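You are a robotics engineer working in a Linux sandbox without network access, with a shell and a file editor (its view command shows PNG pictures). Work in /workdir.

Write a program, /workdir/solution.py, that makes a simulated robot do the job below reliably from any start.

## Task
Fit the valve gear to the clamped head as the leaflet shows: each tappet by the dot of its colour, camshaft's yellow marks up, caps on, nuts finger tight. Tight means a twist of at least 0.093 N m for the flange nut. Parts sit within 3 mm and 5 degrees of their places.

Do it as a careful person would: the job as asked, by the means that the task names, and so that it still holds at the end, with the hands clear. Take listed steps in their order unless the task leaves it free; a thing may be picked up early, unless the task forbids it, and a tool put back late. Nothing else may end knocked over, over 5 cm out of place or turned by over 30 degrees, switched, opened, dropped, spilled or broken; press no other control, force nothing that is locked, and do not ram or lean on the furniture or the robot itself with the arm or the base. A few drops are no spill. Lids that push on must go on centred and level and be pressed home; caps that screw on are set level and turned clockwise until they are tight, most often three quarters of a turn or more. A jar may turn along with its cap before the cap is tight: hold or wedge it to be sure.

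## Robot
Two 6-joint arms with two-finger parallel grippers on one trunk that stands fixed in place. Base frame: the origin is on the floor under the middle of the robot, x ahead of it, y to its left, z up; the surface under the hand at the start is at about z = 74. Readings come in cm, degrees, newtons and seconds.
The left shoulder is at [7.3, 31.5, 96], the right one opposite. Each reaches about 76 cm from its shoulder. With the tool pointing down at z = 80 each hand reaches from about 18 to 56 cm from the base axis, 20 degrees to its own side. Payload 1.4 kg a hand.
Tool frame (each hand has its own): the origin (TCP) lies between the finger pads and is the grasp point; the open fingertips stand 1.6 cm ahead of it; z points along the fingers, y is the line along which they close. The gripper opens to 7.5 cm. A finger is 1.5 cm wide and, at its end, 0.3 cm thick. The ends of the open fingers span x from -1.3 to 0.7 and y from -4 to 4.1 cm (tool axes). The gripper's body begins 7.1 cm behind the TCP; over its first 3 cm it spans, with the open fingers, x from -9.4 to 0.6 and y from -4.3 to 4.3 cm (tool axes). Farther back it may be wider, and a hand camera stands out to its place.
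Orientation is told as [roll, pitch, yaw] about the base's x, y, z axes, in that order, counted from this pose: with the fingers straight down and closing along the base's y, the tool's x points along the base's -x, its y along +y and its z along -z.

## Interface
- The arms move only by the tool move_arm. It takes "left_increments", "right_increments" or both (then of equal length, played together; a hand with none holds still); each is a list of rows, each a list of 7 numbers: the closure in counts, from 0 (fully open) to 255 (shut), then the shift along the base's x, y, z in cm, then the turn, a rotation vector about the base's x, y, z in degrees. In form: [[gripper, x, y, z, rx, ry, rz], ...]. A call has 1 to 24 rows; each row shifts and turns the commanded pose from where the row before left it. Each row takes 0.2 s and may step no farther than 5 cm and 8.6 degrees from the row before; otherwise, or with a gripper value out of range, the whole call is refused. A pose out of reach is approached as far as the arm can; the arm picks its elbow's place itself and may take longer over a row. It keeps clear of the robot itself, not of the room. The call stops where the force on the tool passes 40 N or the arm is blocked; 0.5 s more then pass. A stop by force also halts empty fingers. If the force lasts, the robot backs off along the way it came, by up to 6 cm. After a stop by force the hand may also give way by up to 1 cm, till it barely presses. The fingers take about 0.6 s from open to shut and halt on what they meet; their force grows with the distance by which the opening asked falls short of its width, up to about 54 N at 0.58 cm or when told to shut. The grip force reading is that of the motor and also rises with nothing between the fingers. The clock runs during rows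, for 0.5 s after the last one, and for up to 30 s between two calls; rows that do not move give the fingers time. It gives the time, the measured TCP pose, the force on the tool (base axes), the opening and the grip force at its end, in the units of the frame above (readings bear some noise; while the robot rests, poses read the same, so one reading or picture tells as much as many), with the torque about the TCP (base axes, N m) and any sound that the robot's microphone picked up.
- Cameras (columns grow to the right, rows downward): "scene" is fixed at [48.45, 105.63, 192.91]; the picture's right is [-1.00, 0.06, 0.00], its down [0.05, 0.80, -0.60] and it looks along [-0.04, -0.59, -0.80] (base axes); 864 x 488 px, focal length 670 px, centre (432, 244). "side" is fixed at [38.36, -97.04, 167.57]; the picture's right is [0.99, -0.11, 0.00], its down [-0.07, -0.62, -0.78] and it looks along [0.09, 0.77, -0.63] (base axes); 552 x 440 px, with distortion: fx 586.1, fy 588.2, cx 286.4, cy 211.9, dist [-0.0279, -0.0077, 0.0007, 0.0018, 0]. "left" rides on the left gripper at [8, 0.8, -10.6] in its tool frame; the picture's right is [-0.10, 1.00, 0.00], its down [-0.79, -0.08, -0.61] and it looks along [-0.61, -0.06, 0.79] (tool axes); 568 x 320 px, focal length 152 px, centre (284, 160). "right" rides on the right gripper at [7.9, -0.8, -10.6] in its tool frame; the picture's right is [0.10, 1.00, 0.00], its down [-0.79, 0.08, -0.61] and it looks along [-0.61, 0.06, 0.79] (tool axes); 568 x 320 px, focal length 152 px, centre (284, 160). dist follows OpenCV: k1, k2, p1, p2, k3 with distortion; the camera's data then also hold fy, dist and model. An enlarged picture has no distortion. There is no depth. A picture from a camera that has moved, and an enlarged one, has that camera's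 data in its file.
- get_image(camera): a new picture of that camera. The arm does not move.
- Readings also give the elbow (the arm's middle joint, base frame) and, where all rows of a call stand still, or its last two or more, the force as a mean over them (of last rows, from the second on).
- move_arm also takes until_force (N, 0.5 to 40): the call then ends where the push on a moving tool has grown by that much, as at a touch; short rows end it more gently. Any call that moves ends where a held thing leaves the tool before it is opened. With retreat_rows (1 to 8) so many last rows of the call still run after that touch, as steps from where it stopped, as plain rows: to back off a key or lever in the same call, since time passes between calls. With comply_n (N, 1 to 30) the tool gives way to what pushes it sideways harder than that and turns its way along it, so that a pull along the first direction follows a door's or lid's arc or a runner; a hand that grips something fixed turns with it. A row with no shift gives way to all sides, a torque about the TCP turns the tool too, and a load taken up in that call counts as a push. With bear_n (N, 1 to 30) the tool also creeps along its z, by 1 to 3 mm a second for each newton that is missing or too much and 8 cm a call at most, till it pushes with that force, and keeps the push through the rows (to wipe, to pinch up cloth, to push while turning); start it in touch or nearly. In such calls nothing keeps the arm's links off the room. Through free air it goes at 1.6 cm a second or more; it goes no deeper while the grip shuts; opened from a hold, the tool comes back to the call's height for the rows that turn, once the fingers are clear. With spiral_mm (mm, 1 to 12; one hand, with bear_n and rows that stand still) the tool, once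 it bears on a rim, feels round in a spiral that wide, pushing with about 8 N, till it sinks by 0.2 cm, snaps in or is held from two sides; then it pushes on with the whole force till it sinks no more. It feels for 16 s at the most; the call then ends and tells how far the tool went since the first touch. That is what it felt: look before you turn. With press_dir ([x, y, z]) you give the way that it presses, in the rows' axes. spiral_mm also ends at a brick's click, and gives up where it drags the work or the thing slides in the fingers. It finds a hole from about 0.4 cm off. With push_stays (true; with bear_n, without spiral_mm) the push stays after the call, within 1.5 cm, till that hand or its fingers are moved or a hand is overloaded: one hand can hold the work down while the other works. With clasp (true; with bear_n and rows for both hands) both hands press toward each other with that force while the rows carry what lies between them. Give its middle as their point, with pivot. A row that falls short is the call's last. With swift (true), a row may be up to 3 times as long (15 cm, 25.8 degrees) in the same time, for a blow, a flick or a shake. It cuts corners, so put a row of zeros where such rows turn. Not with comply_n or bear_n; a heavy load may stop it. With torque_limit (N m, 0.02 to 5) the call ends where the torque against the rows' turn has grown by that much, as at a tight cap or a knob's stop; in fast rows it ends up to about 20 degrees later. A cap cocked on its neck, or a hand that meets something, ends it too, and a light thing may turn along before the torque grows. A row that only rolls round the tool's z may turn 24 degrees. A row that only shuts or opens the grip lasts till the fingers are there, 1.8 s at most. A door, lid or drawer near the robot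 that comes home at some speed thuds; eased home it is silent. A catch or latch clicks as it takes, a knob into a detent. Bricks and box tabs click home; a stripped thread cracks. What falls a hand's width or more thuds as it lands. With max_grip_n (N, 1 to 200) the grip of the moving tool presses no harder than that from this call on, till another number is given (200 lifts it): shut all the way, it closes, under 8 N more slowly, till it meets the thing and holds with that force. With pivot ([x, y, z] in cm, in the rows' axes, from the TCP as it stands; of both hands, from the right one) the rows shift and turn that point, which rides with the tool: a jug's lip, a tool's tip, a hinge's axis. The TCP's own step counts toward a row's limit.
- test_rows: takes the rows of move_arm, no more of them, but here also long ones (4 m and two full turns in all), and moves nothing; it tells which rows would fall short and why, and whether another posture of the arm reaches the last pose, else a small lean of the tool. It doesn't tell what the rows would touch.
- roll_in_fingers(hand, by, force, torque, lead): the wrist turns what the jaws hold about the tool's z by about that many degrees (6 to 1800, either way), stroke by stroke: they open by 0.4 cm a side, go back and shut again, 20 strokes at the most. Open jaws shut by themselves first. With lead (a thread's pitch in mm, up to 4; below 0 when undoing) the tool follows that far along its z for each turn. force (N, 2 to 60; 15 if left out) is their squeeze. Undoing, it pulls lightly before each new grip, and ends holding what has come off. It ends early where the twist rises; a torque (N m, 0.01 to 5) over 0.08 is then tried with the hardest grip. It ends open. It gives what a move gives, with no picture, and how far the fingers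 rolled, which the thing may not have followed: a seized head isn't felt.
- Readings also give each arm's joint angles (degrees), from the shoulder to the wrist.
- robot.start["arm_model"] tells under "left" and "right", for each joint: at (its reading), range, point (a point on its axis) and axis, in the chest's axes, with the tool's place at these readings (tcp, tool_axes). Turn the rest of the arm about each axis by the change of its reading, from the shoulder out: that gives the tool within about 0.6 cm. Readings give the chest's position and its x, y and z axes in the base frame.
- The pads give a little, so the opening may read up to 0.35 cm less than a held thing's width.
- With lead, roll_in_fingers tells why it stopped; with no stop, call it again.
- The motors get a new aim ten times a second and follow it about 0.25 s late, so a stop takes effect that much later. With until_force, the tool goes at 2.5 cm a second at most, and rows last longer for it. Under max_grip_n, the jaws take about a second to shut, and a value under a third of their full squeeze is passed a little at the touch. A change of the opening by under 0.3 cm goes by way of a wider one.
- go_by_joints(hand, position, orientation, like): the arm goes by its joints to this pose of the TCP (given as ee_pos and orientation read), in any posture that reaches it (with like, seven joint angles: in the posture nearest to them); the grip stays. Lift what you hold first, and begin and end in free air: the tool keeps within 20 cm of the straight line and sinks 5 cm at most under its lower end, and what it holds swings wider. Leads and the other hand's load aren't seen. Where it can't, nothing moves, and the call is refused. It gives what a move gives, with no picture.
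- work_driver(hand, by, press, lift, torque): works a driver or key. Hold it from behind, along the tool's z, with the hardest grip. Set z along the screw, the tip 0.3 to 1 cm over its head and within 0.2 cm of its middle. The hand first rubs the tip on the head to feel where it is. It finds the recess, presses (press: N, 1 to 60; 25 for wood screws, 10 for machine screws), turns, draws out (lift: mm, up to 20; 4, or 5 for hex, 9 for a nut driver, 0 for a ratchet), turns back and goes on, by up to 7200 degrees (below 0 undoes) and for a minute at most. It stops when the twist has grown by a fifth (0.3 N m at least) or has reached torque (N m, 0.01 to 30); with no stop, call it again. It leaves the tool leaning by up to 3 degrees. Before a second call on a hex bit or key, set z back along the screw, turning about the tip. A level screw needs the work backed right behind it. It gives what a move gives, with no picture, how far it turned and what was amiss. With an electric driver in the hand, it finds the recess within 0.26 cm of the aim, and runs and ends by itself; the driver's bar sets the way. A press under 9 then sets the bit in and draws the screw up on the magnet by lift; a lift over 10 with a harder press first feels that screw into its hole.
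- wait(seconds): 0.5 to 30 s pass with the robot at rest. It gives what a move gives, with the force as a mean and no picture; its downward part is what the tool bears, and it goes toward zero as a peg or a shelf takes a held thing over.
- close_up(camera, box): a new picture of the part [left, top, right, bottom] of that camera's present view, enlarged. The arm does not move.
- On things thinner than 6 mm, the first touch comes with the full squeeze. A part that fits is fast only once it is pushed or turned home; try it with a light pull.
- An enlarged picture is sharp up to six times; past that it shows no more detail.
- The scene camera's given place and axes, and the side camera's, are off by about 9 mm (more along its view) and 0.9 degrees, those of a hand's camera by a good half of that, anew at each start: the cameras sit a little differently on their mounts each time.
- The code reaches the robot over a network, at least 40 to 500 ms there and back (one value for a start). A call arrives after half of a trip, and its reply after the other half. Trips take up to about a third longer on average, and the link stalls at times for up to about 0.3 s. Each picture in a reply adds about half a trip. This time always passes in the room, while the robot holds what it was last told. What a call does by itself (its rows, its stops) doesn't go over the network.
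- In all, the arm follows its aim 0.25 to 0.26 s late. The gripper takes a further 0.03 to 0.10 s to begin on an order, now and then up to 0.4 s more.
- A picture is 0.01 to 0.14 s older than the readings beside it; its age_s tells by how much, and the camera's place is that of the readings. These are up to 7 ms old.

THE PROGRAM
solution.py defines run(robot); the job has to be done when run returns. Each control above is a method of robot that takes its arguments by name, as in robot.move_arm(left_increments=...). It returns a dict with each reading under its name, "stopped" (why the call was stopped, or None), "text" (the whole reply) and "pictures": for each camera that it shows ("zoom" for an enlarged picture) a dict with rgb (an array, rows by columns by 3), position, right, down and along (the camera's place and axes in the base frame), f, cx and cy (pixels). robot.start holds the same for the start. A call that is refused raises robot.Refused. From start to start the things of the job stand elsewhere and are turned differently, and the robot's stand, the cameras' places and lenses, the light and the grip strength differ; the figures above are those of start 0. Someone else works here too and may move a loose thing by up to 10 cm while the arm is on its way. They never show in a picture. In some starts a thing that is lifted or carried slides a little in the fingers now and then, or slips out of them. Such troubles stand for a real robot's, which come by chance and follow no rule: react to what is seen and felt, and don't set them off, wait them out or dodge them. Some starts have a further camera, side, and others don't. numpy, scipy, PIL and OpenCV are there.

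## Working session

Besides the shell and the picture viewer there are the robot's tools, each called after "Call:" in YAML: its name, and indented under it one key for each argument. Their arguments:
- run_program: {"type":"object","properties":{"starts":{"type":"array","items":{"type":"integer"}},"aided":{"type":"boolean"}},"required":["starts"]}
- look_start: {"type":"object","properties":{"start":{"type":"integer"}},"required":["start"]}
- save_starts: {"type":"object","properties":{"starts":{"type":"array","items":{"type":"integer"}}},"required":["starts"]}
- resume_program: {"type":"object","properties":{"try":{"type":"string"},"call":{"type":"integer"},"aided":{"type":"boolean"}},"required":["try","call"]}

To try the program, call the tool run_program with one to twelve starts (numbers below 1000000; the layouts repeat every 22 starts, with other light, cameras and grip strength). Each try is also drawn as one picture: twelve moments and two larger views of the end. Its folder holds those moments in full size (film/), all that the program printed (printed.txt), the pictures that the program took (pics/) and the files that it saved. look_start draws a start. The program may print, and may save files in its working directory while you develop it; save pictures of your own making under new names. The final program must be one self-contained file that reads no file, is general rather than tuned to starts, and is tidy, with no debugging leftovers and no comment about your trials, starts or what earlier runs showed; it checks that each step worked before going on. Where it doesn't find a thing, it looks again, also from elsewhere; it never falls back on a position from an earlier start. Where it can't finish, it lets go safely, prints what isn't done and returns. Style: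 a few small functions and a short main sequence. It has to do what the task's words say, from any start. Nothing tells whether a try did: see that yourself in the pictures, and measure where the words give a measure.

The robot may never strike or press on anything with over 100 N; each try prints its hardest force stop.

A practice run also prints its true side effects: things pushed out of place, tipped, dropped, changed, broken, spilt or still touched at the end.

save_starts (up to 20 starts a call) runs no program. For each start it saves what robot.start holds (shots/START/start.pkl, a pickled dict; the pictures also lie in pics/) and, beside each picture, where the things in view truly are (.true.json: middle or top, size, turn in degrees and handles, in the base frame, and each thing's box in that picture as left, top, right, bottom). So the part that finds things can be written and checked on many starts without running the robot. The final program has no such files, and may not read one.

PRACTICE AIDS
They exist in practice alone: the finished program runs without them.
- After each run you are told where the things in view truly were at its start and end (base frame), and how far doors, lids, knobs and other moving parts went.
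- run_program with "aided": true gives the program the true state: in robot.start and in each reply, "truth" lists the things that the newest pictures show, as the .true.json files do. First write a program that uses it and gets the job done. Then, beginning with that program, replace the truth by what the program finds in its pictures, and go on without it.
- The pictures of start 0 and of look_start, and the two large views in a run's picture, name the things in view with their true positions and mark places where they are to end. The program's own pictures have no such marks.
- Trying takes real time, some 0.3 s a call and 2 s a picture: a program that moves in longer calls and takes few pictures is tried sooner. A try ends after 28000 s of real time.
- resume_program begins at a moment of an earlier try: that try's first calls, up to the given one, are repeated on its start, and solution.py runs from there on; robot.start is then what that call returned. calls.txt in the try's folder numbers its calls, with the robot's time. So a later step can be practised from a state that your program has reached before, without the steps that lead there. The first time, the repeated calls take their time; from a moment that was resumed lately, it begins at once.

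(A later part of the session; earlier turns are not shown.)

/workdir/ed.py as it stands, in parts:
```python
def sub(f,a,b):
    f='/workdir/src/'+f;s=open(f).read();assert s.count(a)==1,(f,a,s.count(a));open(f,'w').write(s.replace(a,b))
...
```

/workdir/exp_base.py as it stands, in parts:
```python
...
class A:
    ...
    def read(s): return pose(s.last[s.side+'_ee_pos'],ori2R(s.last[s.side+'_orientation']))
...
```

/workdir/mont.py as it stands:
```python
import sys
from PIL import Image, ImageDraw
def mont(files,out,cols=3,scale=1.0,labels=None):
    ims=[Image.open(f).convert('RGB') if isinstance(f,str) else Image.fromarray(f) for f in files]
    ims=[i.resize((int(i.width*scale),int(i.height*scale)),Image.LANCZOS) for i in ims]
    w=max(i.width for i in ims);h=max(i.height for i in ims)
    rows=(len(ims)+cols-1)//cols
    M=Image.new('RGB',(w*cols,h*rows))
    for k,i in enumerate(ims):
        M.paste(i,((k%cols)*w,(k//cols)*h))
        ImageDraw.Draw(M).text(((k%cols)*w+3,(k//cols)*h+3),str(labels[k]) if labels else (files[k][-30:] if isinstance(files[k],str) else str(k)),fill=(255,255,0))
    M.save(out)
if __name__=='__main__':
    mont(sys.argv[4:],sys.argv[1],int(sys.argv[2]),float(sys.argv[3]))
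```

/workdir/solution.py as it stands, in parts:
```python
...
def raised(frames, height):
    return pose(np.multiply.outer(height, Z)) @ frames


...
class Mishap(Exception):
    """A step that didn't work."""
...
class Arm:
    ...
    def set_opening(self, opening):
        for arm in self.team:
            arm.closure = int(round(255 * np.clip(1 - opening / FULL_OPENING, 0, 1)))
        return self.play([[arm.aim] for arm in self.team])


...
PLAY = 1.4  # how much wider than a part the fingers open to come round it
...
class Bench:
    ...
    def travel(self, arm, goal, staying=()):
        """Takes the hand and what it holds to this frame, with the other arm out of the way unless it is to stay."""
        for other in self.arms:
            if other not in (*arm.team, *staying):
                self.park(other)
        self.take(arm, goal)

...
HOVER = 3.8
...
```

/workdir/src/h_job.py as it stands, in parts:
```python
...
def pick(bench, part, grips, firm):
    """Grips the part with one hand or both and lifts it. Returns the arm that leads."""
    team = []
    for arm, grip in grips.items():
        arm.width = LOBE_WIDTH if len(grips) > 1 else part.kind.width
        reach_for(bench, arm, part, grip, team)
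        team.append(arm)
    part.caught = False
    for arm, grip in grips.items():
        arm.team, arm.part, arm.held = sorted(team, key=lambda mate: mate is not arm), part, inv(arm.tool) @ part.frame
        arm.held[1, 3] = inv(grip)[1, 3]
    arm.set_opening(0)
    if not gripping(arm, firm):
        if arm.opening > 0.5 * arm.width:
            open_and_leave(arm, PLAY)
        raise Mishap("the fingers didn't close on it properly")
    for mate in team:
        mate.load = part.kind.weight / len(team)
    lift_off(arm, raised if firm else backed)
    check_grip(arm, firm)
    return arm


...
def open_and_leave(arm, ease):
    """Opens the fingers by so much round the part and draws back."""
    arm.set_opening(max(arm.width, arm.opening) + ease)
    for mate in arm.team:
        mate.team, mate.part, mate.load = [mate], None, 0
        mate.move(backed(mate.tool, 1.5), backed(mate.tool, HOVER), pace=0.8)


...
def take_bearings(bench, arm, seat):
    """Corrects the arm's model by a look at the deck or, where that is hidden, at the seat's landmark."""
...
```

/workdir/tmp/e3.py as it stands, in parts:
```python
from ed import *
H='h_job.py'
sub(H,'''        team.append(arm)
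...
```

Call:
run_program:
  starts: [150,144,153,0,3,10,7]

```text
start 150: the program ran to its end; ended at 700 s after 430 calls; force stops 0; side effects: none; picture: runs/045_start150/film.png
truly, at the start (base frame, cm): camshaft middle [31.5, -20.7, 77.9], turned -90.0 degrees; silver tappet middle [37.4, -2.1, 75.3], turned 124.0 degrees; black tappet middle [26.5, 10.7, 75.3], turned 84.0 degrees; black tappet middle [48.5, 5.6, 75.3], turned -10.0 degrees; silver tappet middle [32.4, 7.3, 75.3], turned -64.0 degrees; silver tappet middle [56.3, 17.7, 75.3], turned 61.0 degrees; black tappet middle [42.6, 10.7, 75.3], turned 31.0 degrees; black tappet middle [74.4, 6.7, 75.3], turned 109.0 degrees; silver tappet middle [57.5, 6.3, 75.3], turned 125.0 degrees; camshaft cap middle [60.4, -49.6, 75.0], turned -22.0 degrees; camshaft cap middle [49.1, -56.5, 75.0], turned -33.0 degrees; camshaft cap middle [49.8, -67.1, 75.0], turned -156.0 degrees; flange nut middle [47.5, -46.0, 74.7], turned 155.0 degrees; flange nut middle [40.2, -43.5, 74.7], turned -53.0 degrees; flange nut middle [42.6, -50.3, 74.7], turned -75.0 degrees; flange nut middle [37.6, -56.4, 74.7], turned 107.0 degrees
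truly, at the end (base frame, cm): camshaft middle [31.5, -20.7, 77.9], turned -90.0 degrees; silver tappet middle [37.4, -2.1, 75.3], turned 124.0 degrees; black tappet middle [48.5, -31.9, 81.7], turned 176.0 degrees; black tappet middle [48.5, 5.6, 75.3], turned -10.0 degrees; silver tappet middle [45.5, -5.0, 83.3], turned 72.0 degrees; silver tappet middle [56.3, 17.7, 75.3], turned 61.0 degrees; black tappet middle [48.5, -26.7, 81.7], turned -21.0 degrees; black tappet middle [74.4, 6.7, 75.3], turned 109.0 degrees; silver tappet middle [57.5, 6.3, 75.3], turned 125.0 degrees; camshaft cap middle [60.4, -49.6, 75.0], turned -22.0 degrees; camshaft cap middle [49.1, -56.5, 75.0], turned -33.0 degrees; camshaft cap middle [49.8, -67.1, 75.0], turned -156.0 degrees; flange nut middle [47.5, -46.0, 74.7], turned 155.0 degrees; flange nut middle [40.2, -43.5, 74.7], turned -53.0 degrees; flange nut middle [42.6, -50.3, 74.7], turned -75.0 degrees; flange nut middle [37.6, -56.4, 74.7], turned 107.0 degrees
140 black tappet at x = 0, y = -11.9: dropped
171 black tappet at x = 0, y = -11.9: it didn't sit down
306 silver tappet at x = 0, y = 16: it wasn't on its seat
cut at the limit

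start 144: the program ran to its end; ended at 637 s after 430 calls; force stops 1, the hardest at 41 N; side effects: none; picture: runs/045_start144/film.png
truly, at the start (base frame, cm): camshaft middle [31.5, -0.7, 77.9], turned -90.0 degrees; silver tappet middle [40.9, 23.7, 75.3], turned 100.0 degrees; black tappet middle [27.2, 31.5, 75.3], turned 160.0 degrees; black tappet middle [45.9, 33.0, 75.3], turned 148.0 degrees; silver tappet middle [35.1, 37.5, 75.3], turned -135.0 degrees; silver tappet middle [48.2, 46.7, 75.3], turned -39.0 degrees; black tappet middle [33.6, 28.3, 75.3], turned -177.0 degrees; black tappet middle [52.7, 36.4, 75.3], turned 60.0 degrees; silver tappet middle [68.4, 32.6, 75.3], turned 33.0 degrees; camshaft cap middle [64.9, -23.0, 75.0], turned 138.0 degrees; camshaft cap middle [58.5, -36.5, 75.0], turned 124.0 degrees; camshaft cap middle [49.1, -39.1, 75.0], turned 2.0 degrees; flange nut middle [47.9, -25.6, 74.7], turned -115.0 degrees; flange nut middle [38.4, -24.2, 74.7], turned -78.0 degrees; flange nut middle [32.9, -38.0, 74.7], turned -95.0 degrees; flange nut middle [52.3, -25.6, 74.7], turned -17.0 degrees
truly, at the end (base frame, cm): camshaft middle [31.5, -0.7, 77.9], turned -90.0 degrees; silver tappet middle [40.9, 23.7, 75.3], turned 100.0 degrees; black tappet middle [27.2, 31.5, 75.3], turned 160.0 degrees; black tappet middle [50.2, 6.7, 83.6], turned -177.0 degrees; silver tappet middle [48.3, 16.2, 82.7], turned 146.0 degrees; silver tappet middle [48.2, 46.7, 75.3], turned -39.0 degrees; black tappet middle [33.6, 28.3, 75.3], turned -177.0 degrees; black tappet middle [48.5, -11.9, 81.7], turned 120.0 degrees; silver tappet middle [68.4, 32.6, 75.3], turned 33.0 degrees; camshaft cap middle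 [64.9, -23.0, 75.0], turned 138.0 degrees; camshaft cap middle [58.5, -36.5, 75.0], turned 124.0 degrees; camshaft cap middle [49.1, -39.1, 75.0], turned 2.0 degrees; flange nut middle [47.9, -25.6, 74.7], turned -115.0 degrees; flange nut middle [38.4, -24.2, 74.7], turned -78.0 degrees; flange nut middle [32.9, -38.0, 74.7], turned -95.0 degrees; flange nut middle [52.3, -25.6, 74.7], turned -17.0 degrees
212 black tappet at x = 0, y = 11.9: dropped
244 black tappet at x = 0, y = 11.9: it didn't sit down
254 black tappet at x = 0, y = 11.9: the fingers didn't close on it properly
294 black tappet at x = 0, y = 11.9: it didn't sit down
330 black tappet at x = 0, y = 11.9: stopped in row 4 (left hand): the arm was blocked (hand on something outside); the commanded pose is now the measured one
354 black tappet at x = 0, y = 11.9: stopped in row 3 (left hand): the force on the tool passed its limit at 41 N (the readings are from after the stop); the commanded pose is now the measured one
cut at the limit

start 153: the program ran to its end; ended at 750 s after 430 calls; force stops 0; side effects: cam tappet4 is still touched; picture: runs/045_start153/film.png
truly, at the start (base frame, cm): camshaft middle [36.5, 14.3, 77.9], turned -90.0 degrees; silver tappet middle [31.9, 44.5, 75.3], turned 23.0 degrees; black tappet middle [36.1, 50.0, 75.3], turned 14.0 degrees; black tappet middle [45.4, 43.1, 75.3], turned -23.0 degrees; silver tappet middle [41.9, 53.7, 75.3], turned 117.0 degrees; silver tappet middle [50.3, 53.9, 75.3], turned -63.0 degrees; black tappet middle [41.9, 24.7, 75.3], turned -95.0 degrees; black tappet middle [63.8, 46.9, 75.3], turned 25.0 degrees; silver tappet middle [55.8, 43.8, 75.3], turned 57.0 degrees; camshaft cap middle [73.8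, -8.8, 75.0], turned 124.0 degrees; camshaft cap middle [63.8, -11.2, 75.0], turned 180.0 degrees; camshaft cap middle [66.6, -20.5, 75.0], turned -40.0 degrees; flange nut middle [42.6, -3.7, 74.7], turned -180.0 degrees; flange nut middle [50.8, -11.9, 74.7], turned 63.0 degrees; flange nut middle [44.3, -20.4, 74.7], turned 71.0 degrees; flange nut middle [58.7, -19.6, 74.7], turned -65.0 degrees
truly, at the end (base frame, cm): camshaft middle [36.5, 14.3, 77.9], turned -90.0 degrees; silver tappet middle [53.5, 31.0, 81.7], turned 170.0 degrees; black tappet middle [53.5, 26.9, 81.7], turned -56.0 degrees; black tappet middle [53.5, 3.1, 81.7], turned -43.0 degrees; silver tappet middle [53.8, 12.5, 82.7], turned -31.0 degrees; silver tappet middle [50.3, 53.9, 75.3], turned -63.0 degrees; black tappet middle [41.9, 24.7, 75.3], turned -95.0 degrees; black tappet middle [63.8, 46.9, 75.3], turned 25.0 degrees; silver tappet middle [55.8, 43.8, 75.3], turned 57.0 degrees; camshaft cap middle [73.8, -8.8, 75.0], turned 124.0 degrees; camshaft cap middle [63.8, -11.2, 75.0], turned 180.0 degrees; camshaft cap middle [66.6, -20.5, 75.0], turned -40.0 degrees; flange nut middle [42.6, -3.7, 74.7], turned -180.0 degrees; flange nut middle [50.8, -11.9, 74.7], turned 63.0 degrees; flange nut middle [44.3, -20.4, 74.7], turned 71.0 degrees; flange nut middle [58.7, -19.6, 74.7], turned -65.0 degrees
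139 silver tappet at x = 0, y = 16: it didn't sit down
244 black tappet at x = 0, y = -11.9: it didn't sit down
cut at the limit

start 0: the program ran to its end; ended at 596 s after 430 calls; force stops 2, the hardest at 50 N; side effects: cam tappet6 is still touched; picture: runs/045_start0/film.png
truly, at the start (base frame, cm): camshaft middle [36.5, 14.3, 77.9], turned -90.0 degrees; silver tappet middle [42.5, 37.2, 75.3], turned -37.0 degrees; black tappet middle [37.6, 45.9, 75.3], turned 142.0 degrees; black tappet middle [57.1, 41.0, 75.3], turned -111.0 degrees; silver tappet middle [39.4, 60.6, 75.3], turned 156.0 degrees; silver tappet middle [60.7, 47.3, 75.3], turned -120.0 degrees; black tappet middle [52.9, 50.7, 75.3], turned -57.0 degrees; black tappet middle [63.4, 56.7, 75.3], turned -175.0 degrees; silver tappet middle [66.3, 33.5, 75.3], turned 94.0 degrees; camshaft cap middle [58.1, -14.3, 75.0], turned -135.0 degrees; camshaft cap middle [56.6, -26.6, 75.0], turned -51.0 degrees; camshaft cap middle [67.2, -26.9, 75.0], turned 100.0 degrees; flange nut middle [31.6, -6.9, 74.7], turned -83.0 degrees; flange nut middle [50.6, -14.8, 74.7], turned -23.0 degrees; flange nut middle [39.9, -12.5, 74.7], turned 158.0 degrees; flange nut middle [41.8, -19.6, 74.7], turned 83.0 degrees
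truly, at the end (base frame, cm): camshaft middle [36.5, 14.3, 77.9], turned -90.0 degrees; silver tappet middle [42.5, 37.2, 75.3], turned -37.0 degrees; black tappet middle [53.5, 26.9, 81.7], turned -148.0 degrees; black tappet middle [57.1, 41.0, 75.3], turned -111.0 degrees; silver tappet middle [39.4, 60.6, 75.3], turned 156.0 degrees; silver tappet middle [60.7, 47.3, 75.3], turned -120.0 degrees; black tappet middle [53.3, 8.0, 82.8], turned 166.0 degrees; black tappet middle [63.4, 56.7, 75.3], turned -175.0 degrees; silver tappet middle [66.3, 33.5, 75.3], turned 94.0 degrees; camshaft cap middle [58.1, -14.3, 75.0], turned -135.0 degrees; camshaft cap middle [56.6, -26.6, 75.0], turned -51.0 degrees; camshaft cap middle [67.2, -26.9, 75.0], turned 100.0 degrees; flange nut middle [31.6, -6.9, 74.7], turned -83.0 degrees; flange nut middle [50.6, -14.8, 74.7], turned -23.0 degrees; flange nut middle [39.9, -12.5, 74.7], turned 158.0 degrees; flange nut middle [41.8, -19.6, 74.7], turned 83.0 degrees
152 black tappet at x = 0, y = 11.9: it didn't sit down
166 black tappet at x = 0, y = 11.9: the fingers didn't close on it properly
199 black tappet at x = 0, y = 11.9: it didn't sit down
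311 black tappet at x = 0, y = -6.7: it didn't sit down
cut at the limit

start 3: the program ran to its end; ended at 624 s after 430 calls; force stops 0; side effects: none; picture: runs/045_start3/film.png
truly, at the start (base frame, cm): camshaft middle [26.5, -25.7, 77.9], turned -90.0 degrees; silver tappet middle [20.2, -10.4, 75.3], turned 142.0 degrees; black tappet middle [28.6, 8.3, 75.3], turned -95.0 degrees; black tappet middle [43.4, 0.8, 75.3], turned -85.0 degrees; silver tappet middle [22.2, 9.9, 75.3], turned 74.0 degrees; silver tappet middle [46.9, 9.3, 75.3], turned -174.0 degrees; black tappet middle [35.4, -0.5, 75.3], turned -87.0 degrees; black tappet middle [51.4, 4.2, 75.3], turned 81.0 degrees; silver tappet middle [53.8, -8.7, 75.3], turned 177.0 degrees; camshaft cap middle [62.5, -45.1, 75.0], turned -109.0 degrees; camshaft cap middle [53.4, -57.0, 75.0], turned -102.0 degrees; camshaft cap middle [47.1, -72.9, 75.0], turned 152.0 degrees; flange nut middle [41.8, -50.6, 74.7], turned -66.0 degrees; flange nut middle [34.8, -51.4, 74.7], turned -89.0 degrees; flange nut middle [38.6, -62.2, 74.7], turned -129.0 degrees; flange nut middle [32.8, -59.8, 74.7], turned 156.0 degrees
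truly, at the end (base frame, cm): camshaft middle [26.5, -25.7, 77.9], turned -90.0 degrees; silver tappet middle [20.2, -10.4, 75.3], turned 142.0 degrees; black tappet middle [43.5, -13.1, 81.7], turned -48.0 degrees; black tappet middle [43.4, 0.8, 75.3], turned -85.0 degrees; silver tappet middle [43.5, -22.4, 81.7], turned 42.0 degrees; silver tappet middle [23.6, -53.8, 75.3], turned -81.0 degrees; black tappet middle [35.4, -0.5, 75.3], turned -87.0 degrees; black tappet middle [51.4, 4.2, 75.3], turned 81.0 degrees; silver tappet middle [53.8, -8.7, 75.3], turned 177.0 degrees; camshaft cap middle [62.5, -45.1, 75.0], turned -109.0 degrees; camshaft cap middle [53.4, -57.0, 75.0], turned -102.0 degrees; camshaft cap middle [47.1, -72.9, 75.0], turned 152.0 degrees; flange nut middle [41.8, -50.6, 74.7], turned -66.0 degrees; flange nut middle [34.8, -51.4, 74.7], turned -89.0 degrees; flange nut middle [38.6, -62.2, 74.7], turned -129.0 degrees; flange nut middle [32.8, -59.8, 74.7], turned 156.0 degrees
161 black tappet at x = 0, y = 11.9: it didn't sit down
176 black tappet at x = 0, y = 11.9: the fingers didn't close on it properly
211 black tappet at x = 0, y = 11.9: it didn't sit down
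286 silver tappet at x = 0, y = 2.6: dropped
313 silver tappet at x = 0, y = 2.6: it didn't sit down
407 silver tappet at x = 0, y = -2.6: it didn't sit down
cut at the limit

start 10: the program ran to its end; ended at 649 s after 430 calls; force stops 1, the hardest at 40 N; side effects: none; picture: runs/045_start10/film.png
truly, at the start (base frame, cm): camshaft middle [41.5, -0.7, 77.9], turned -90.0 degrees; silver tappet middle [35.9, 13.9, 75.3], turned 128.0 degrees; black tappet middle [38.7, 32.5, 75.3], turned 177.0 degrees; black tappet middle [55.8, 29.0, 75.3], turned -69.0 degrees; silver tappet middle [50.3, 44.7, 75.3], turned -166.0 degrees; silver tappet middle [43.7, 31.1, 75.3], turned -177.0 degrees; black tappet middle [39.2, 25.4, 75.3], turned -95.0 degrees; black tappet middle [70.6, 39.1, 75.3], turned -67.0 degrees; silver tappet middle [66.9, 23.7, 75.3], turned 139.0 degrees; camshaft cap middle [67.8, -28.1, 75.0], turned -21.0 degrees; camshaft cap middle [72.6, -45.2, 75.0], turned 19.0 degrees; camshaft cap middle [54.6, -52.5, 75.0], turned -84.0 degrees; flange nut middle [43.8, -29.1, 74.7], turned 88.0 degrees; flange nut middle [40.3, -29.7, 74.7], turned -170.0 degrees; flange nut middle [55.8, -26.9, 74.7], turned -34.0 degrees; flange nut middle [45.5, -38.4, 74.7], turned -62.0 degrees
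truly, at the end (base frame, cm): camshaft middle [41.5, -0.7, 77.9], turned -90.0 degrees; silver tappet middle [35.9, 13.9, 75.3], turned 128.0 degrees; black tappet middle [58.6, -12.2, 82.7], turned 35.0 degrees; black tappet middle [58.5, 11.9, 81.7], turned -88.0 degrees; silver tappet middle [54.0, 16.2, 83.3], turned -145.0 degrees; silver tappet middle [58.5, 16.0, 81.7], turned -104.0 degrees; black tappet middle [39.2, 25.4, 75.3], turned -95.0 degrees; black tappet middle [70.6, 39.1, 75.3], turned -67.0 degrees; silver tappet middle [66.9, 23.7, 75.3], turned 139.0 degrees; camshaft cap middle [67.8, -28.1, 75.0], turned -21.0 degrees; camshaft cap middle [72.6, -45.2, 75.0], turned 19.0 degrees; camshaft cap middle [54.6, -52.5, 75.0], turned -84.0 degrees; flange nut middle [43.8, -29.1, 74.7], turned 88.0 degrees; flange nut middle [40.3, -29.7, 74.7], turned -170.0 degrees; flange nut middle [55.8, -26.9, 74.7], turned -34.0 degrees; flange nut middle [45.5, -38.4, 74.7], turned -62.0 degrees
86 silver tappet at x = 0, y = 16: it wasn't where it had been seen
128 silver tappet at x = 0, y = 16: it wasn't on its seat
405 black tappet at x = 0, y = -11.9: it didn't sit down
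416 black tappet at x = 0, y = -11.9: stopped in row 12 (right hand): the held thing left the tool; the commanded pose is now the measured one
cut at the limit

start 7: the program ran to its end; ended at 594 s after 430 calls; force stops 0; side effects: cam tappet2 is still touched; picture: runs/045_start7/film.png
truly, at the start (base frame, cm): camshaft middle [36.5, 4.3, 77.9], turned -90.0 degrees; silver tappet middle [32.2, 37.4, 75.3], turned -98.0 degrees; black tappet middle [40.8, 31.1, 75.3], turned -87.0 degrees; black tappet middle [65.4, 16.8, 75.3], turned 53.0 degrees; silver tappet middle [34.1, 44.7, 75.3], turned -89.0 degrees; silver tappet middle [53.1, 49.6, 75.3], turned -121.0 degrees; black tappet middle [41.4, 40.0, 75.3], turned -121.0 degrees; black tappet middle [71.7, 39.5, 75.3], turned -157.0 degrees; silver tappet middle [64.2, 29.8, 75.3], turned -13.0 degrees; camshaft cap middle [61.1, -22.4, 75.0], turned -56.0 degrees; camshaft cap middle [66.7, -33.7, 75.0], turned -24.0 degrees; camshaft cap middle [56.3, -42.5, 75.0], turned 142.0 degrees; flange nut middle [41.9, -16.9, 74.7], turned 18.0 degrees; flange nut middle [37.9, -22.8, 74.7], turned -90.0 degrees; flange nut middle [45.4, -25.0, 74.7], turned -132.0 degrees; flange nut middle [54.7, -22.5, 74.7], turned -58.0 degrees
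truly, at the end (base frame, cm): camshaft middle [36.5, 4.3, 77.9], turned -90.0 degrees; silver tappet middle [32.2, 37.4, 75.3], turned -98.0 degrees; black tappet middle [53.5, 16.9, 81.7], turned 155.0 degrees; black tappet middle [65.4, 16.8, 75.3], turned 53.0 degrees; silver tappet middle [53.5, 21.0, 81.7], turned 70.0 degrees; silver tappet middle [53.1, 49.6, 75.3], turned -121.0 degrees; black tappet middle [51.4, -0.6, 83.3], turned 121.0 degrees; black tappet middle [71.7, 39.5, 75.3], turned -157.0 degrees; silver tappet middle [64.2, 29.8, 75.3], turned -13.0 degrees; camshaft cap middle [61.1, -22.4, 75.0], turned -56.0 degrees; camshaft cap middle [66.7, -33.7, 75.0], turned -24.0 degrees; camshaft cap middle [56.3, -42.5, 75.0], turned 142.0 degrees; flange nut middle [41.9, -16.9, 74.7], turned 18.0 degrees; flange nut middle [37.9, -22.8, 74.7], turned -90.0 degrees; flange nut middle [45.4, -25.0, 74.7], turned -132.0 degrees; flange nut middle [54.7, -22.5, 74.7], turned -58.0 degrees
183 silver tappet at x = 0, y = 16: it didn't sit down
337 black tappet at x = 0, y = 11.9: it didn't sit down
351 black tappet at x = 0, y = 11.9: the fingers didn't close on it properly
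379 black tappet at x = 0, y = 11.9: it didn't sit down
cut at the limit
```

```bash
cd /workdir; for s in 150 144 153 0 3 10 7; do echo "=== $s"; grep -E "SPOIL|  lean|felt|sits|##|picked|PICK|!!" runs/045_start$s/log.txt | sed -E 's/ +/ /g; s/ [0-9]+s / /; s/(PICK [a-z]+) [a-z]+ tappet lie 0/\1/' | awk '{print substr($0,1,105)}' | awk '/felt/{printf "%s | ",$0;next} /lean (True|False)/{printf "%s | ",$0;next} {print}' ; done | cut -c1-230
```

```text
=== 150
111 PICK right [-21.92 30.93 -0.1 0. 0. 170. ] firm lean 10 [ 65. 53. 76. 43. 7. -37.]
127 picked [2.97]
137 SPOIL drop 0.36063735666450447 [0.99 0.14 0. ]
140 ## black tappet at x = 0, y = -11.9: dropped
154 felt -0.68 | 157 lean True [ 0.14 -0.06 1.23 -8.39 -22.98 0.04] 0.87 | 168 felt 0.99 | 171 lean True [ 0.04 -0.13 1.03 -13.76 -6.94 -0.19] 0.74 | 171 ## black tappet at x = 0, y = -11.9: it didn't sit down
171 sits False
171 PICK right [ 0.04 -12.03 7.43 -13.76 -6.94 -0.19] firm lean 10 [-4. 37. 87. 51. -8. 64.]
181 picked [2.97]
215 felt 0.01 | 217 sits True
217 PICK right [ -6.05 30.72 -0.05 0. 0. 170. ] firm lean 20 [48. 65. 53. 42. 2. -4.]
234 picked [2.97]
247 SPOIL offset 0.3894462311957214 [-0.27 0.96 0. ]
265 felt 0.03 | 267 sits True
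267 PICK right [-15.98 27.46 -0.08 0. 0. 170. ] firm lean 5 [ 62. 56. 71. 54. -4. -80.]
278 picked [2.97]
288 !! None ['right hand out of reach, approached as far as the arm can: row 4 (row 4: joint 4 at its end
290 SPOIL cock 18.42822311135455 [1. 0. 0.]
304 felt -1.75 | 306 sits RAISED
306 ## silver tappet at x = 0, y = 16: it wasn't on its seat
=== 144
92 PICK left [ 4.18 36.66 -0.14 0. 0. 170. ] firm lean 30 [ 12. 43. 98. 16. -17. 37.]
108 picked [2.95]
119 SPOIL cock 19.44812645073457 [ 0.31 -0.95 0. ]
139 felt -1.52 | 141 sits False
141 PICK right [ -4.31 -7.27 8.27 11.09 -20.49 148.76] firm lean 5 [24. 38. 84. 53. 2. 85.]
157 picked [2.97]
186 felt 0.01 | 188 sits True
188 PICK left [ -2.56 32.89 -0.06 0. 0. 170. ] firm lean 10 [ 3. 41. 98. 31. 2. 2.]
200 picked [2.95]
209 SPOIL drop 0.3787623018499214 [0.54 0.84 0. ]
212 ## black tappet at x = 0, y = 11.9: dropped
224 felt 1.67 | 227 lean True [ -0.03 -0.01 0.97 -8.52 -17.82 0.03] 0.66 | 241 felt 1.57 | 244 lean True [ -0.02 -0.04 1.03 -10.21 -19.41 0.06] 0.61 | 244 ## black tappet at x = 0, y = 11.9: it didn't sit down
244 sits False
244 PICK left [ -0.02 11.86 7.43 -10.21 -19.41 0.06] firm lean 12 [-24. 44. 75. 50. 2. 5.]
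254 picked RAISED [0.0]
254 ## black tappet at x = 0, y = 11.9: the fingers didn't close on it properly
266 felt 0.81 | 269 lean True [ -0.18 0.09 0.75 -8.94 -11.87 -0.02] 0.59 | 291 felt 0.79 | 294 lean True [ -0.15 0.02 0.7 -10.43 -12.56 -0.13] 0.57 | 294 ## black tappet at x = 0, y = 11.9: it didn't sit down
294 sits False
294 PICK left [ -0.15 11.92 7.1 -10.43 -12.56 -0.13] firm lean 3 [-27. 54. 57. 67. 4. 22.]
303 picked [2.93]
330 !! stopped in row 4 (left hand): the arm was blocked (hand on something outside); the commanded pose 
330 ## black tappet at x = 0, y = 11.9: stopped in row 4 (left hand): the arm was blocked (hand on someth
354 !! stopped in row 3 (left hand): the force on the tool passed its limit at 41 N (the readings are fro
354 ## black tappet at x = 0, y = 11.9: stopped in row 3 (left hand): the force on the tool passed its li
377 felt 0.03 | 380 lean True [-0.01 -0. 1.05 18.89 -4.61 -0.11] 0.52 | 390 felt 0.06 | 392 sits True
392 PICK left [-13.38 37.61 -0.08 0. 0. 170. ] firm lean 5 [ 5. 33. 115. 35. 6. 45.]
402 picked [2.95]
410 !! None ['left hand out of reach, approached as far as the arm can: row 4 (row 4: joint 4 at its end 
412 SPOIL cock 17.88662959445179 [1. 0. 0.]
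426 felt 1.45 | 429 lean True [ -0.11 0.14 0.9 -11.13 11.28 0.17] 0.47 | 431 felt RAISED | 431 sits RAISED
=== 153
86 PICK left [-21.61 29.52 -0.05 0. 0. 170. ] firm lean 5 [ 33. 34. 112. 38. -2. -18.]
96 picked [2.97]
108 SPOIL cock 19.356487636793165 [-1. 0. 0.]
121 felt 1.01 | 124 lean True [ 0.19 0.07 1.15 3.83 -16.42 0.02] 0.65 | 136 felt 0.94 | 139 lean True [ 0.19 0.07 1.12 4.01 -16.51 0.13] 0.63 | 139 ## silver tappet at x = 0, y = 16: it didn't sit down
139 sits False
139 PICK left [ 0.19 16.07 7.52 4.01 -16.51 0.13] firm lean 14 [-6. 50. 66. 56. 11. 32.]
148 picked [2.97]
186 felt -0.05 | 188 sits True
188 PICK left [ -8.04 28.09 -0.02 0. 0. 170. ] firm lean 20 [ 17. 38. 104. 23. 13. -43.]
200 picked [2.95]
212 SPOIL cock 13.37430102881831 [-0.96 -0.29 0. ]
226 felt 0.98 | 229 lean True [ 0.05 0.13 1.03 9.36 -11.88 0.06] 0.74 | 241 felt 0.89 | 244 lean True [ 0.05 0.1 1. 8.88 -11.17 0.06] 0.72 | 244 ## black tappet at x = 0, y = -11.9: it didn't sit down
244 sits False
244 PICK left [ 0.05 -11.8 7.4 8.88 -11.17 0.06] firm lean 17 [-31. 59. 48. 59. -11. 69.]
253 picked [2.97]
293 felt -0.03 | 295 sits True
295 PICK left [-17.4 35.05 -0.03 0. 0. 170. ] firm lean 10 [ 35. 34. 110. 26. 4. -26.]
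306 picked [2.95]
314 !! None ['left hand out of reach, approached as far as the arm can: row 5 (row 5: joint 4 at its end 
316 SPOIL cock 22.97819612368913 [0.85 0.52 0. ]
330 felt -1.84 | 332 sits False
332 PICK left [ -3.5 11.74 8.21 6.24 20.03 108.76] firm lean 9 [ 1. 48. 67. 60. -8. -12.]
343 picked [2.97]
376 felt 0.01 | 378 sits True
378 PICK left [-11.57 38.79 -0.04 0. 0. 170. ] firm lean 20 [ 33. 39. 102. 20. 6. -17.]
392 picked [2.97]
404 SPOIL offset 0.6285610373242119 [-1. 0. 0.]
417 felt 0.86 | 420 lean True [ -0.44 -0.01 0.92 22.83 -30.2 0.03] 0.41 | 431 felt RAISED | 431 sits RAISED
=== 0
89 PICK left [-15.9 30.82 -0.03 0. 0. 170. ] firm lean 10 [ 29. 30. 115. 27. 12. -69.]
100 picked [2.96]
114 SPOIL offset 0.6481748998140351 [-0.18 0.98 0. ]
132 felt 1.46 | 135 lean True [ 0.02 0.01 0.97 1.26 -19.85 -0.05] 0.53 | 149 felt 1.39 | 152 lean True [ 0.19 0.23 0.99 5.92 -23.89 0.15] 0.57 | 152 ## black tappet at x = 0, y = 11.9: it didn't sit down
152 sits False
152 PICK left [ 0.19 12.13 7.39 5.92 -23.89 0.15] firm lean 15 [ -6. 41. 78. 43. 8. -13.]
166 picked RAISED [4.5]
166 ## black tappet at x = 0, y = 11.9: the fingers didn't close on it properly
181 felt 1.07 | 184 lean True [ -0.12 0.53 1.22 24.25 -11.82 -0.08] 0.51 | 196 felt 1.2 | 199 lean True [ -0.14 0.52 1.34 24.77 -13.61 0.01] 0.50 | 199 ## black tappet at x = 0, y = 11.9: it didn't sit down
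199 sits False
199 PICK left [ -0.14 12.42 7.74 24.77 -13.61 0.01] firm lean 18 [ -7. 43. 75. 51. 20. -64.]
213 picked [3.04]
244 felt -0.15 | 246 sits True
246 PICK left [ -0.62 35.65 -0.04 0. 0. 170. ] firm lean 15 [23. 56. 69. 36. 2. 5.]
260 picked [2.96]
272 SPOIL cock 18.84659826969787 [-0.04 1. 0. ]
291 felt 1.01 | 294 lean True [ -0.02 0.13 0.74 -6.29 -19.55 0.22] 0.49 | 308 felt 0.83 | 311 lean True [ 0.01 -0.24 1.14 -16.95 -22.68 -0. ] 0.51 | 311 ## black tappet at x = 0, y = -6.7: it didn't sit down
311 sits False
311 PICK left [ 0.01 -6.94 7.54 -16.95 -22.68 -0. ] firm lean 13 [-27. 54. 55. 54. 1. 14.]
324 picked [2.94]
373 !! None ['the left tool went since the first touch: [-0.12, 0.04, 0.07]']
412 !! stopped in row 4 (left hand): the force on the tool passed its limit at 50 N (the readings are fro
413 !! stopped in row 5 (left hand): the force on the tool passed its limit at 40 N (the readings are fro
=== 3
102 PICK right [-14.97 33.26 -0.03 0. 0. 170. ] firm lean 10 [59. 50. 82. 40. 2. -7.]
114 picked [2.94]
125 SPOIL offset 0.7241964462759098 [-0.45 0.89 0. ]
141 felt 1.21 | 144 lean True [ -0.12 -0.3 0.71 1.3 -13.78 -0.43] 0.54 | 158 felt 1.36 | 161 lean False [ -0.27 -0.3 0.66 2.6 -11.12 -0.08] 0.54 | 161 ## black tappet at x = 0, y = 11.9: it didn't sit down
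161 sits False
161 PICK right [ -0.12 11.6 7.11 1.3 -13.78 -0.43] firm lean 4 [22. 40. 82. 55. 0. 25.]
176 picked RAISED [5.15]
176 ## black tappet at x = 0, y = 11.9: the fingers didn't close on it properly
177 !! None ['right hand out of reach, approached as far as the arm can: row 2 (row 2: joint 4 at its end
191 felt 1.23 | 194 lean True [ -0.16 -0.2 0.74 -2.44 -14.17 -0.04] 0.48 | 208 felt 1.11 | 211 lean True [ -0.16 -0.14 0.74 0.35 -13.9 -0.08] 0.47 | 211 ## black tappet at x = 0, y = 11.9: it didn't sit down
211 sits False
211 PICK right [ -0.16 11.76 7.14 0.35 -13.9 -0.08] firm lean 2 [23. 47. 71. 65. -1. 17.]
224 picked [3.04]
254 felt 0.08 | 256 sits True
256 PICK right [-21.34 34.96 -0.04 0. 0. 170. ] firm lean 5 [ 69. 51. 79. 46. 3. -18.]
273 picked [2.94]
283 SPOIL drop 0.09816857415832154 [1. 0. 0.]
286 ## silver tappet at x = 0, y = 2.6: dropped
297 felt 1.61 | 300 lean False [-0.31 -0.1 1.03 1.67 -0.18 -0.02] 0.45 | 310 felt 1.34 | 313 lean True [ 0.17 -0.07 1.08 -8.73 -17.01 -0.29] 0.66 | 313 ## silver tappet at x = 0, y = 2.6: it didn't sit down
313 sits False
313 PICK right [ 0.17 2.53 7.48 -8.73 -17.01 -0.29] firm lean 14 [ 20. 20. 116. 32. -3. -89.]
323 picked [2.94]
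352 felt 0.08 | 354 sits True
354 PICK right [ 3.34 34.26 -0.09 0. 0. 170. ] firm lean 20 [ 53. 76. 37. 62. -18. -105.]
364 picked [2.94]
376 SPOIL cock 15.075651163301139 [1. 0. 0.]
389 felt 0.98 | 392 lean False [-0.6 -0.05 1.75 39.37 3.22 0.03] 0.22 | 404 felt 0.97 | 407 lean True [-0.16 -0.08 0.88 -0.63 16.26 -0.13] 0.61 | 407 ## silver tappet at x = 0, y = -2.6: it didn't sit down
407 sits False
407 PICK right [-0.16 -2.68 7.28 -0.63 16.26 -0.13] loose lean 11 [ -4. 38. 87. 67. 2. 106.]
421 picked [3.01]
=== 10
82 PICK left [ -8.18 44.7 -0.02 0. 0. 170. ] firm lean 20 [ 6. 59. 70. 55. 21. 84.]
86 picked RAISED [4.45]
86 ## silver tappet at x = 0, y = 16: it wasn't where it had been seen
90 PICK left [ -3.18 37.54 -0.01 0. 0. 170. ] firm lean 30 [ 7. 46. 92. 16. 7. -13.]
102 picked [2.98]
112 SPOIL cock 17.871186646507198 [1. 0. 0.]
126 felt -1.95 | 128 sits RAISED
128 ## silver tappet at x = 0, y = 16: it wasn't on its seat
231 PICK left [-14.82 31.08 -0.01 0. 0. 170. ] firm lean 30 [ 7. 30. 121. 11. -21. 42.]
246 picked [2.94]
285 felt 0.06 | 287 sits True
287 PICK left [ -2.66 29.07 -0.01 0. 0. 170. ] firm lean 25 [-1. 50. 82. 26. -3. 7.]
298 picked [2.94]
308 SPOIL cock 22.822495436425843 [-0.94 0.34 0. ]
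320 !! stopped in row 4 (left hand): the force on the tool passed its limit at 40 N (the readings are fro
322 felt 0.19 | 324 sits True
324 PICK left [-19.75 32.56 -0.02 0. 0. 170. ] firm lean 0 [ 11. 34. 112. 37. 1. -70.]
335 picked [2.94]
346 PICK right [-22.94 6.03 0. 0. 0. 140. ] firm lean 25 [ 54. 44. 93. 24. -18. 42.]
359 picked [2.94]
370 SPOIL offset 0.7184240184241408 [0.94 0.34 0. ]
389 felt 1.01 | 392 lean True [ 0.14 -0.08 1.01 -7.79 -13.72 -0.06] 0.81 | 402 felt 0.94 | 405 lean True [ 0.14 -0.08 1.01 -7.41 -13.44 -0.05] 0.80 | 405 ## black tappet at x = 0, y = -11.9: it didn't sit down
405 sits False
405 PICK right [ 0.14 -11.98 7.41 -7.41 -13.44 -0.05] firm lean 40 [ 27. 51. 66. 36. -33. 49.]
415 picked [2.98]
416 !! stopped in row 12 (right hand): the held thing left the tool; the commanded pose is now the measur
416 ## black tappet at x = 0, y = -11.9: stopped in row 12 (right hand): the held thing left the tool; th
428 felt 0.2 |  wrap(L,'look_at_lean',lambda r,c,b,a,s,p:log(' lean',r,S(inv(s.frame)@fits[-1][2]),show('lean')))
431 sits RAISED
=== 7
112 PICK left [-19.41 39.79 -0.05 0. 0. 170. ] firm lean 5 [ 37. 33. 115. 35. -5. -62.]
126 picked [2.95]
145 SPOIL offset 0.48314762830901564 [-1. 0. 0.]
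163 felt 1.49 | 166 lean True [-0.39 0.18 1.22 11.75 31.26 -0.16] 0.74 | 180 felt 1.45 | 183 lean True [-0.33 0.19 1.26 11.5 29. -0.06] 0.75 | 183 ## silver tappet at x = 0, y = 16: it didn't sit down
183 sits False
183 PICK left [-0.33 16.19 7.66 11.5 29. -0.06] firm lean 15 [-15. 58. 49. 65. 12. -9.]
198 picked [2.99]
226 felt 0.02 | 228 sits True
228 PICK left [-12.22 35.28 -0.14 0. 0. 170. ] firm lean 25 [ 11. 32. 115. 24. 23. -66.]
239 picked [2.97]
250 SPOIL cock 18.12717097963906 [-0.26 -0.97 0. ]
271 felt 0.01 | 274 lean True [ -0.66 -0.16 1.65 -34.39 -36.09 0.21] 0.39 | 284 felt 0.0 | 286 sits True
286 PICK left [-12.75 26.37 -0.13 0. 0. 170. ] firm lean 15 [ 2. 30. 117. 23. 11. -46.]
297 picked [2.95]
307 SPOIL cock 15.737988925106654 [0.74 0.68 0. ]
321 felt 0.97 | 324 lean True [ -0.45 0.22 2.07 -18.11 -6.7 -0.16] 0.66 | 334 felt 1.0 | 337 lean True [ -0.45 0.22 2.07 -18.16 -6.8 -0.11] 0.66 | 337 ## black tappet at x = 0, y = 11.9: it didn't sit down
337 sits False
337 PICK left [ -0.45 12.12 8.47 -18.16 -6.8 -0.11] firm lean 10 [-19. 44. 73. 53. -1. 80.]
351 picked RAISED [0.0]
351 ## black tappet at x = 0, y = 11.9: the fingers didn't close on it properly
362 felt 0.88 | 365 lean True [ 0.07 0.05 1.19 -8.7 13.21 0. ] 0.90 | 376 felt 0.77 | 379 lean True [ -0.05 -0.08 1.18 -11.59 16.27 -0.11] 0.89 | 379 ## black tappet at x = 0, y = 11.9: it didn't sit down
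379 sits False
379 PICK left [ -0.05 11.82 7.58 -11.59 16.27 -0.11] firm lean 10 [-14. 61. 43. 72. 8. -53.]
401 picked [2.99]
431 felt RAISED | 431 sits RAISED
```

```bash
cd /workdir && awk '$1>=300 && $1<=393' runs/045_start144/log.txt | cut -c1-190; awk '$1>=322 && $1<=430' runs/045_start0/log.txt | cut -c1-170 | head -40; k=runs/045_start144/keep; python3 mont.py tmp/m.png 4 0.7 $(ls $k/03*.jpg | head -16)
```

```text
301 435s   glide  3 [0.03 0.08 0.06]
303 438s   picked  [2.93]
303 438s  FIT [-35.  49.  71.  60.  17.  85.]
305 442s   bearings deck [ 0.05 -0.01 -0.04]
306 442s   refit  [  0.3    0.01  -1.06  -1.26 -15.03  -0.14] 0.29 0.49 open [2.93]
313 453s   glide  7 [0.09 0.14 1.15]
314 453s   bearings deck [0.07 0.07 0.17]
315 453s   refit  [ 0.07  0.03 -0.03 -0.37  1.71 -0.24] 0.56 0.55 open [2.93]
330 476s !! stopped in row 4 (left hand): the arm was blocked (hand on something outside); the commanded pose is now the measured one ['stopped in row 4 (left hand): the arm was blocked (han
330 476s   glide RAISED 15 [-0.01  0.19  1.76] [ 0.3 -0.4  0.5] [-38.85  52.25  65.73  67.35  30.28  79.68]
330 476s   left RAISED
330 476s ## black tappet at x = 0, y = 11.9: stopped in row 4 (left hand): the arm was blocked (hand on something outside); the commanded pose is now the measured one
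331 478s  PUT [-20.  37.   0.   0.   0. 140.]
354 519s !! stopped in row 3 (left hand): the force on the tool passed its limit at 41 N (the readings are from after the stop); the commanded pose is now the measured one ['stopped in row 3
354 519s   glide RAISED 21 [ 0.02 -1.4   1.83] [-0.2 -0.8  1.3] [ 39.69  35.97 124.49  41.75 -23.43 -47.13]
354 519s   put RAISED
354 519s ## black tappet at x = 0, y = 11.9: stopped in row 3 (left hand): the force on the tool passed its limit at 41 N (the readings are from after the stop); the commanded pose is now th
355 522s  PUT [ -2.  29.   0.   0.   0. 140.]
363 538s   glide  7 [ 0.15 -0.18  1.  ]
365 542s   let go at [ -1.74  28.67   1.4   -1.4    2.64 140.68] 2.95 [0.06, 0.11, -0.06]
368 547s   put 
371 551s   bearings deck [-0.02 -0.21 -0.03]
373 555s   glide  2 [-0.1  -0.01 -0.11]
377 562s   felt 0.03
378 562s   bearings deck [-0.01 -0.04 -0.08]
379 562s   seen [-0.07 -0.02  0.3   2.02 -1.96  0.  ] 0.30
380 562s   lean True [-0.01 -0.    1.05 18.89 -4.61 -0.11] 0.52
383 566s   bearings deck [ 0.01  0.04 -0.02]
386 571s   glide  3 [ 0.02 -0.04 -0.04]
390 578s   felt 0.06
391 578s   bearings deck [-0.07 -0.16 -0.06]
392 578s   seen [-0.02  0.    0.06  1.64 -0.2  -0.1 ] 0.30
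392 578s   sits True
392 578s DONE black tappet at x = 0, y = 11.9 real 739 cpu 60
392 578s SEAT silver tappet at x = 0, y = 16
392 578s  PICK left silver tappet lie 0 [-13.38  37.61  -0.08   0.     0.   170.  ] firm lean 5 [  5.  33. 115.  35.   6.  45.]
322 421s   glide  7 [0.07 0.01 0.04]
324 425s   picked  [2.94]
324 425s  FIT [-37.  58.  55.  62.  18.  96.]
326 429s   bearings deck [-0.05  0.11 -0.08]
327 429s   refit  [ 0.02  0.01 -0.11  0.25  0.37  0.03] 0.46 0.43 open [2.94]
330 434s   glide  3 [-0.15  0.07  0.04]
331 434s   bearings deck [-0.1  -0.14 -0.04]
332 434s   refit  [ 0.03 -0.03 -0.07  0.24  0.71 -0.01] 0.53 0.55 open [2.94]
339 444s   glide  7 [ 0.08 -0.07  0.04]
341 449s   sunk (array([ 0.  ,  0.11,  1.72,  0.74, -0.22,  0.04]), 'F', array([ 0.8, -0.9,  4. ]))
342 450s   sunk (array([ 0.06,  0.05,  1.6 ,  0.61, -0.37,  0.05]), 'F', array([-2. ,  0.3,  6. ]))
345 453s   bearings deck [-0.01  0.02  0.05]
346 453s   refit  [ 0.43  0.03 -0.55 -0.98  5.16  0.  ] 0.54 0.65 open [2.94]
369 485s   glide  23 [ 0.11 -0.04  0.16]
371 490s   sunk (array([ 0.06,  0.23,  1.97,  0.83, -0.28, -0.03]), 'F', array([ 3.1, -1.6, 12.4]))
372 491s   sunk (array([ 0.05,  0.19,  1.86,  0.83, -0.28, -0.03]), 'F', array([ 1.7, -1.4, 16.1]))
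373 508s !! None ['the left tool went since the first touch: [-0.12, 0.04, 0.07]']
373 508s   sunk (array([ 0.01, -0.02,  2.14,  2.37, -1.19, -0.25]), 'F', array([ 2.1, -0.9,  6.2]))
376 511s   bearings deck [0.22 0.26 0.04]
377 511s   refit  [-0.02 -0.01  0.03  1.69  0.8  -0.  ] 0.68 0.58 open [2.91]
408 553s   glide  31 [ 0.12 -0.06  0.11]
410 558s   sunk (array([ 0.06,  0.13,  1.89,  0.67, -0.38, -0.02]), 'F', array([ 3.6,  2.2, 14.6]))
411 560s   sunk (array([0.12, 0.12, 1.78, 0.1 , 0.01, 0.13]), 'F', array([ 2.4,  2.3, 17.7]))
412 573s !! stopped in row 4 (left hand): the force on the tool passed its limit at 50 N (the readings are from after the stop); the commanded pose is now the measured on
412 573s   sunk (array([-0.18,  0.85,  2.45, -2.98, -1.14,  6.97]), 'F', array([-10.3,   4.5,   3. ]))
413 574s !! stopped in row 5 (left hand): the force on the tool passed its limit at 40 N (the readings are from after the stop); the commanded pose is now the measured on
415 576s   bearings deck [-0.43  0.26 -0.14]
416 576s   refit  [  0.46  -0.01  -0.7    0.99 -12.96  -0.13] 0.61 0.73 open [2.89]
```

View /workdir/tmp/m.png

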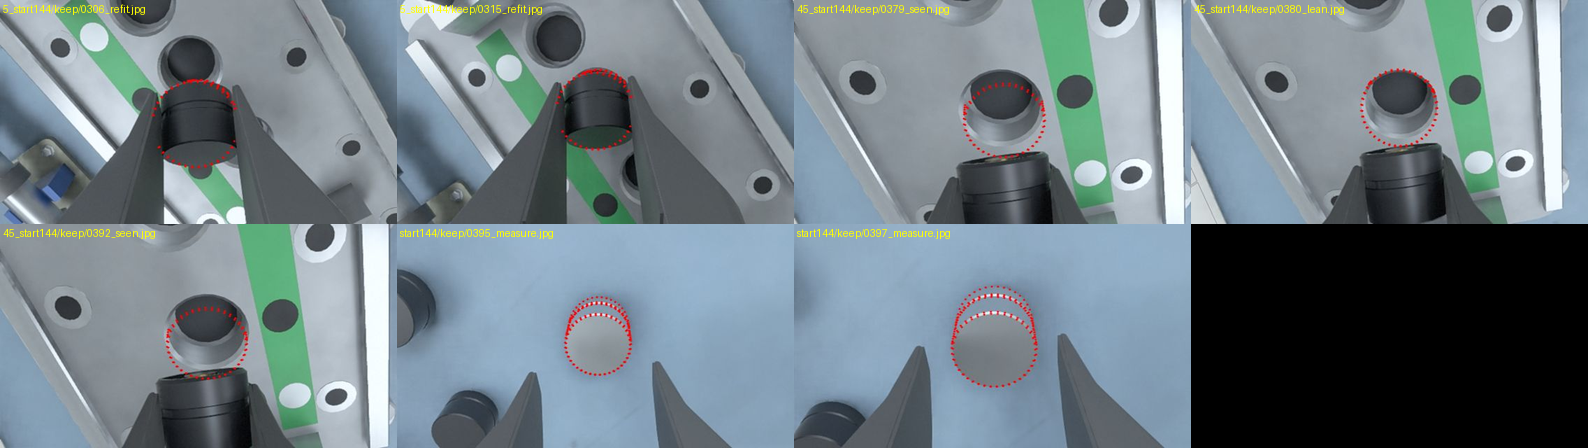

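```bash
cd /workdir && cat > tmp/e4.py <<'E'
from ed import *
H='h_job.py'
sub(H,'''    arm.set_opening(0)
    bench.travel(arm, raised(tool, HOVER))
    take_bearings(bench, arm, seat)
''','''    arm.set_opening(0)
    if arm.opening > 1:
        open_and_leave(arm, PLAY)
        raise Mishap("something was still between the fingers")
    bench.travel(arm, raised(tool, HOVER))
    take_bearings(bench, arm, seat)
''')
E
PYTHONPATH=. python3 tmp/e4.py && python3 mk.py final && rm -rf tmp/src_046 && cp -r src tmp/src_046 && cp solution.py tmp/solution_046.py && python3 - <<'E'
import ast,builtins
s=open('/workdir/solution.py').read();t=ast.parse(s)
print(len(s.splitlines()),max(map(len,s.splitlines())))
defs={n.name for n in ast.walk(t) if isinstance(n,(ast.FunctionDef,ast.ClassDef))}|{n.id for n in ast.walk(t) if isinstance(n,ast.Name) and isinstance(n.ctx,ast.Store)}|{a.arg for n in ast.walk(t) if isinstance(n,ast.arguments) for a in n.args+n.kwonlyargs+[x for x in(n.vararg,n.kwarg) if x]}|{(a.asname or a.name) for n in ast.walk(t) if isinstance(n,(ast.Import,ast.ImportFrom)) for a in n.names}|{n.name for n in ast.walk(t) if isinstance(n,ast.ExceptHandler)}
used={n.id for n in ast.walk(t) if isinstance(n,ast.Name) and isinstance(n.ctx,ast.Load)}|{n.attr for n in ast.walk(t) if isinstance(n,ast.Attribute)}
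print('undefined',{n.id for n in ast.walk(t) if isinstance(n,ast.Name)}-defs-set(dir(builtins)))
print('unused',defs-used)
E
grep -n "open(\|trace\|log(" solution.py | head; awk 'length>135{print FILENAME": "FNR}' solution.py; grep -h "opening" runs/045_start153/calls.txt | head -2; grep -h "picked RAISED" runs/04[45]*/log.txt | grep -o "\[0[.0-9]*\]" | sort | uniq -c
```

```text
1961 134
undefined set()
unused {'run', 'total', '__init__', '_'}
117:        shades = np.log(self.rgb + 20) @ np.float32([[0.33, 1.2, -0.7], [0.34, 0, 1.4], [0.33, -1.2, -0.7]])
196:    for image, radius, half, least in ((np.log(deck.max(-1) + 20), 0.5, 0.75, 0.06), (greenness(deck), 0.7, 0.8, 0.04)):
952:    shades = np.where(outline(view, view.screens), np.log(120), view.shades[0][..., 0])
      5 [0.0]
```

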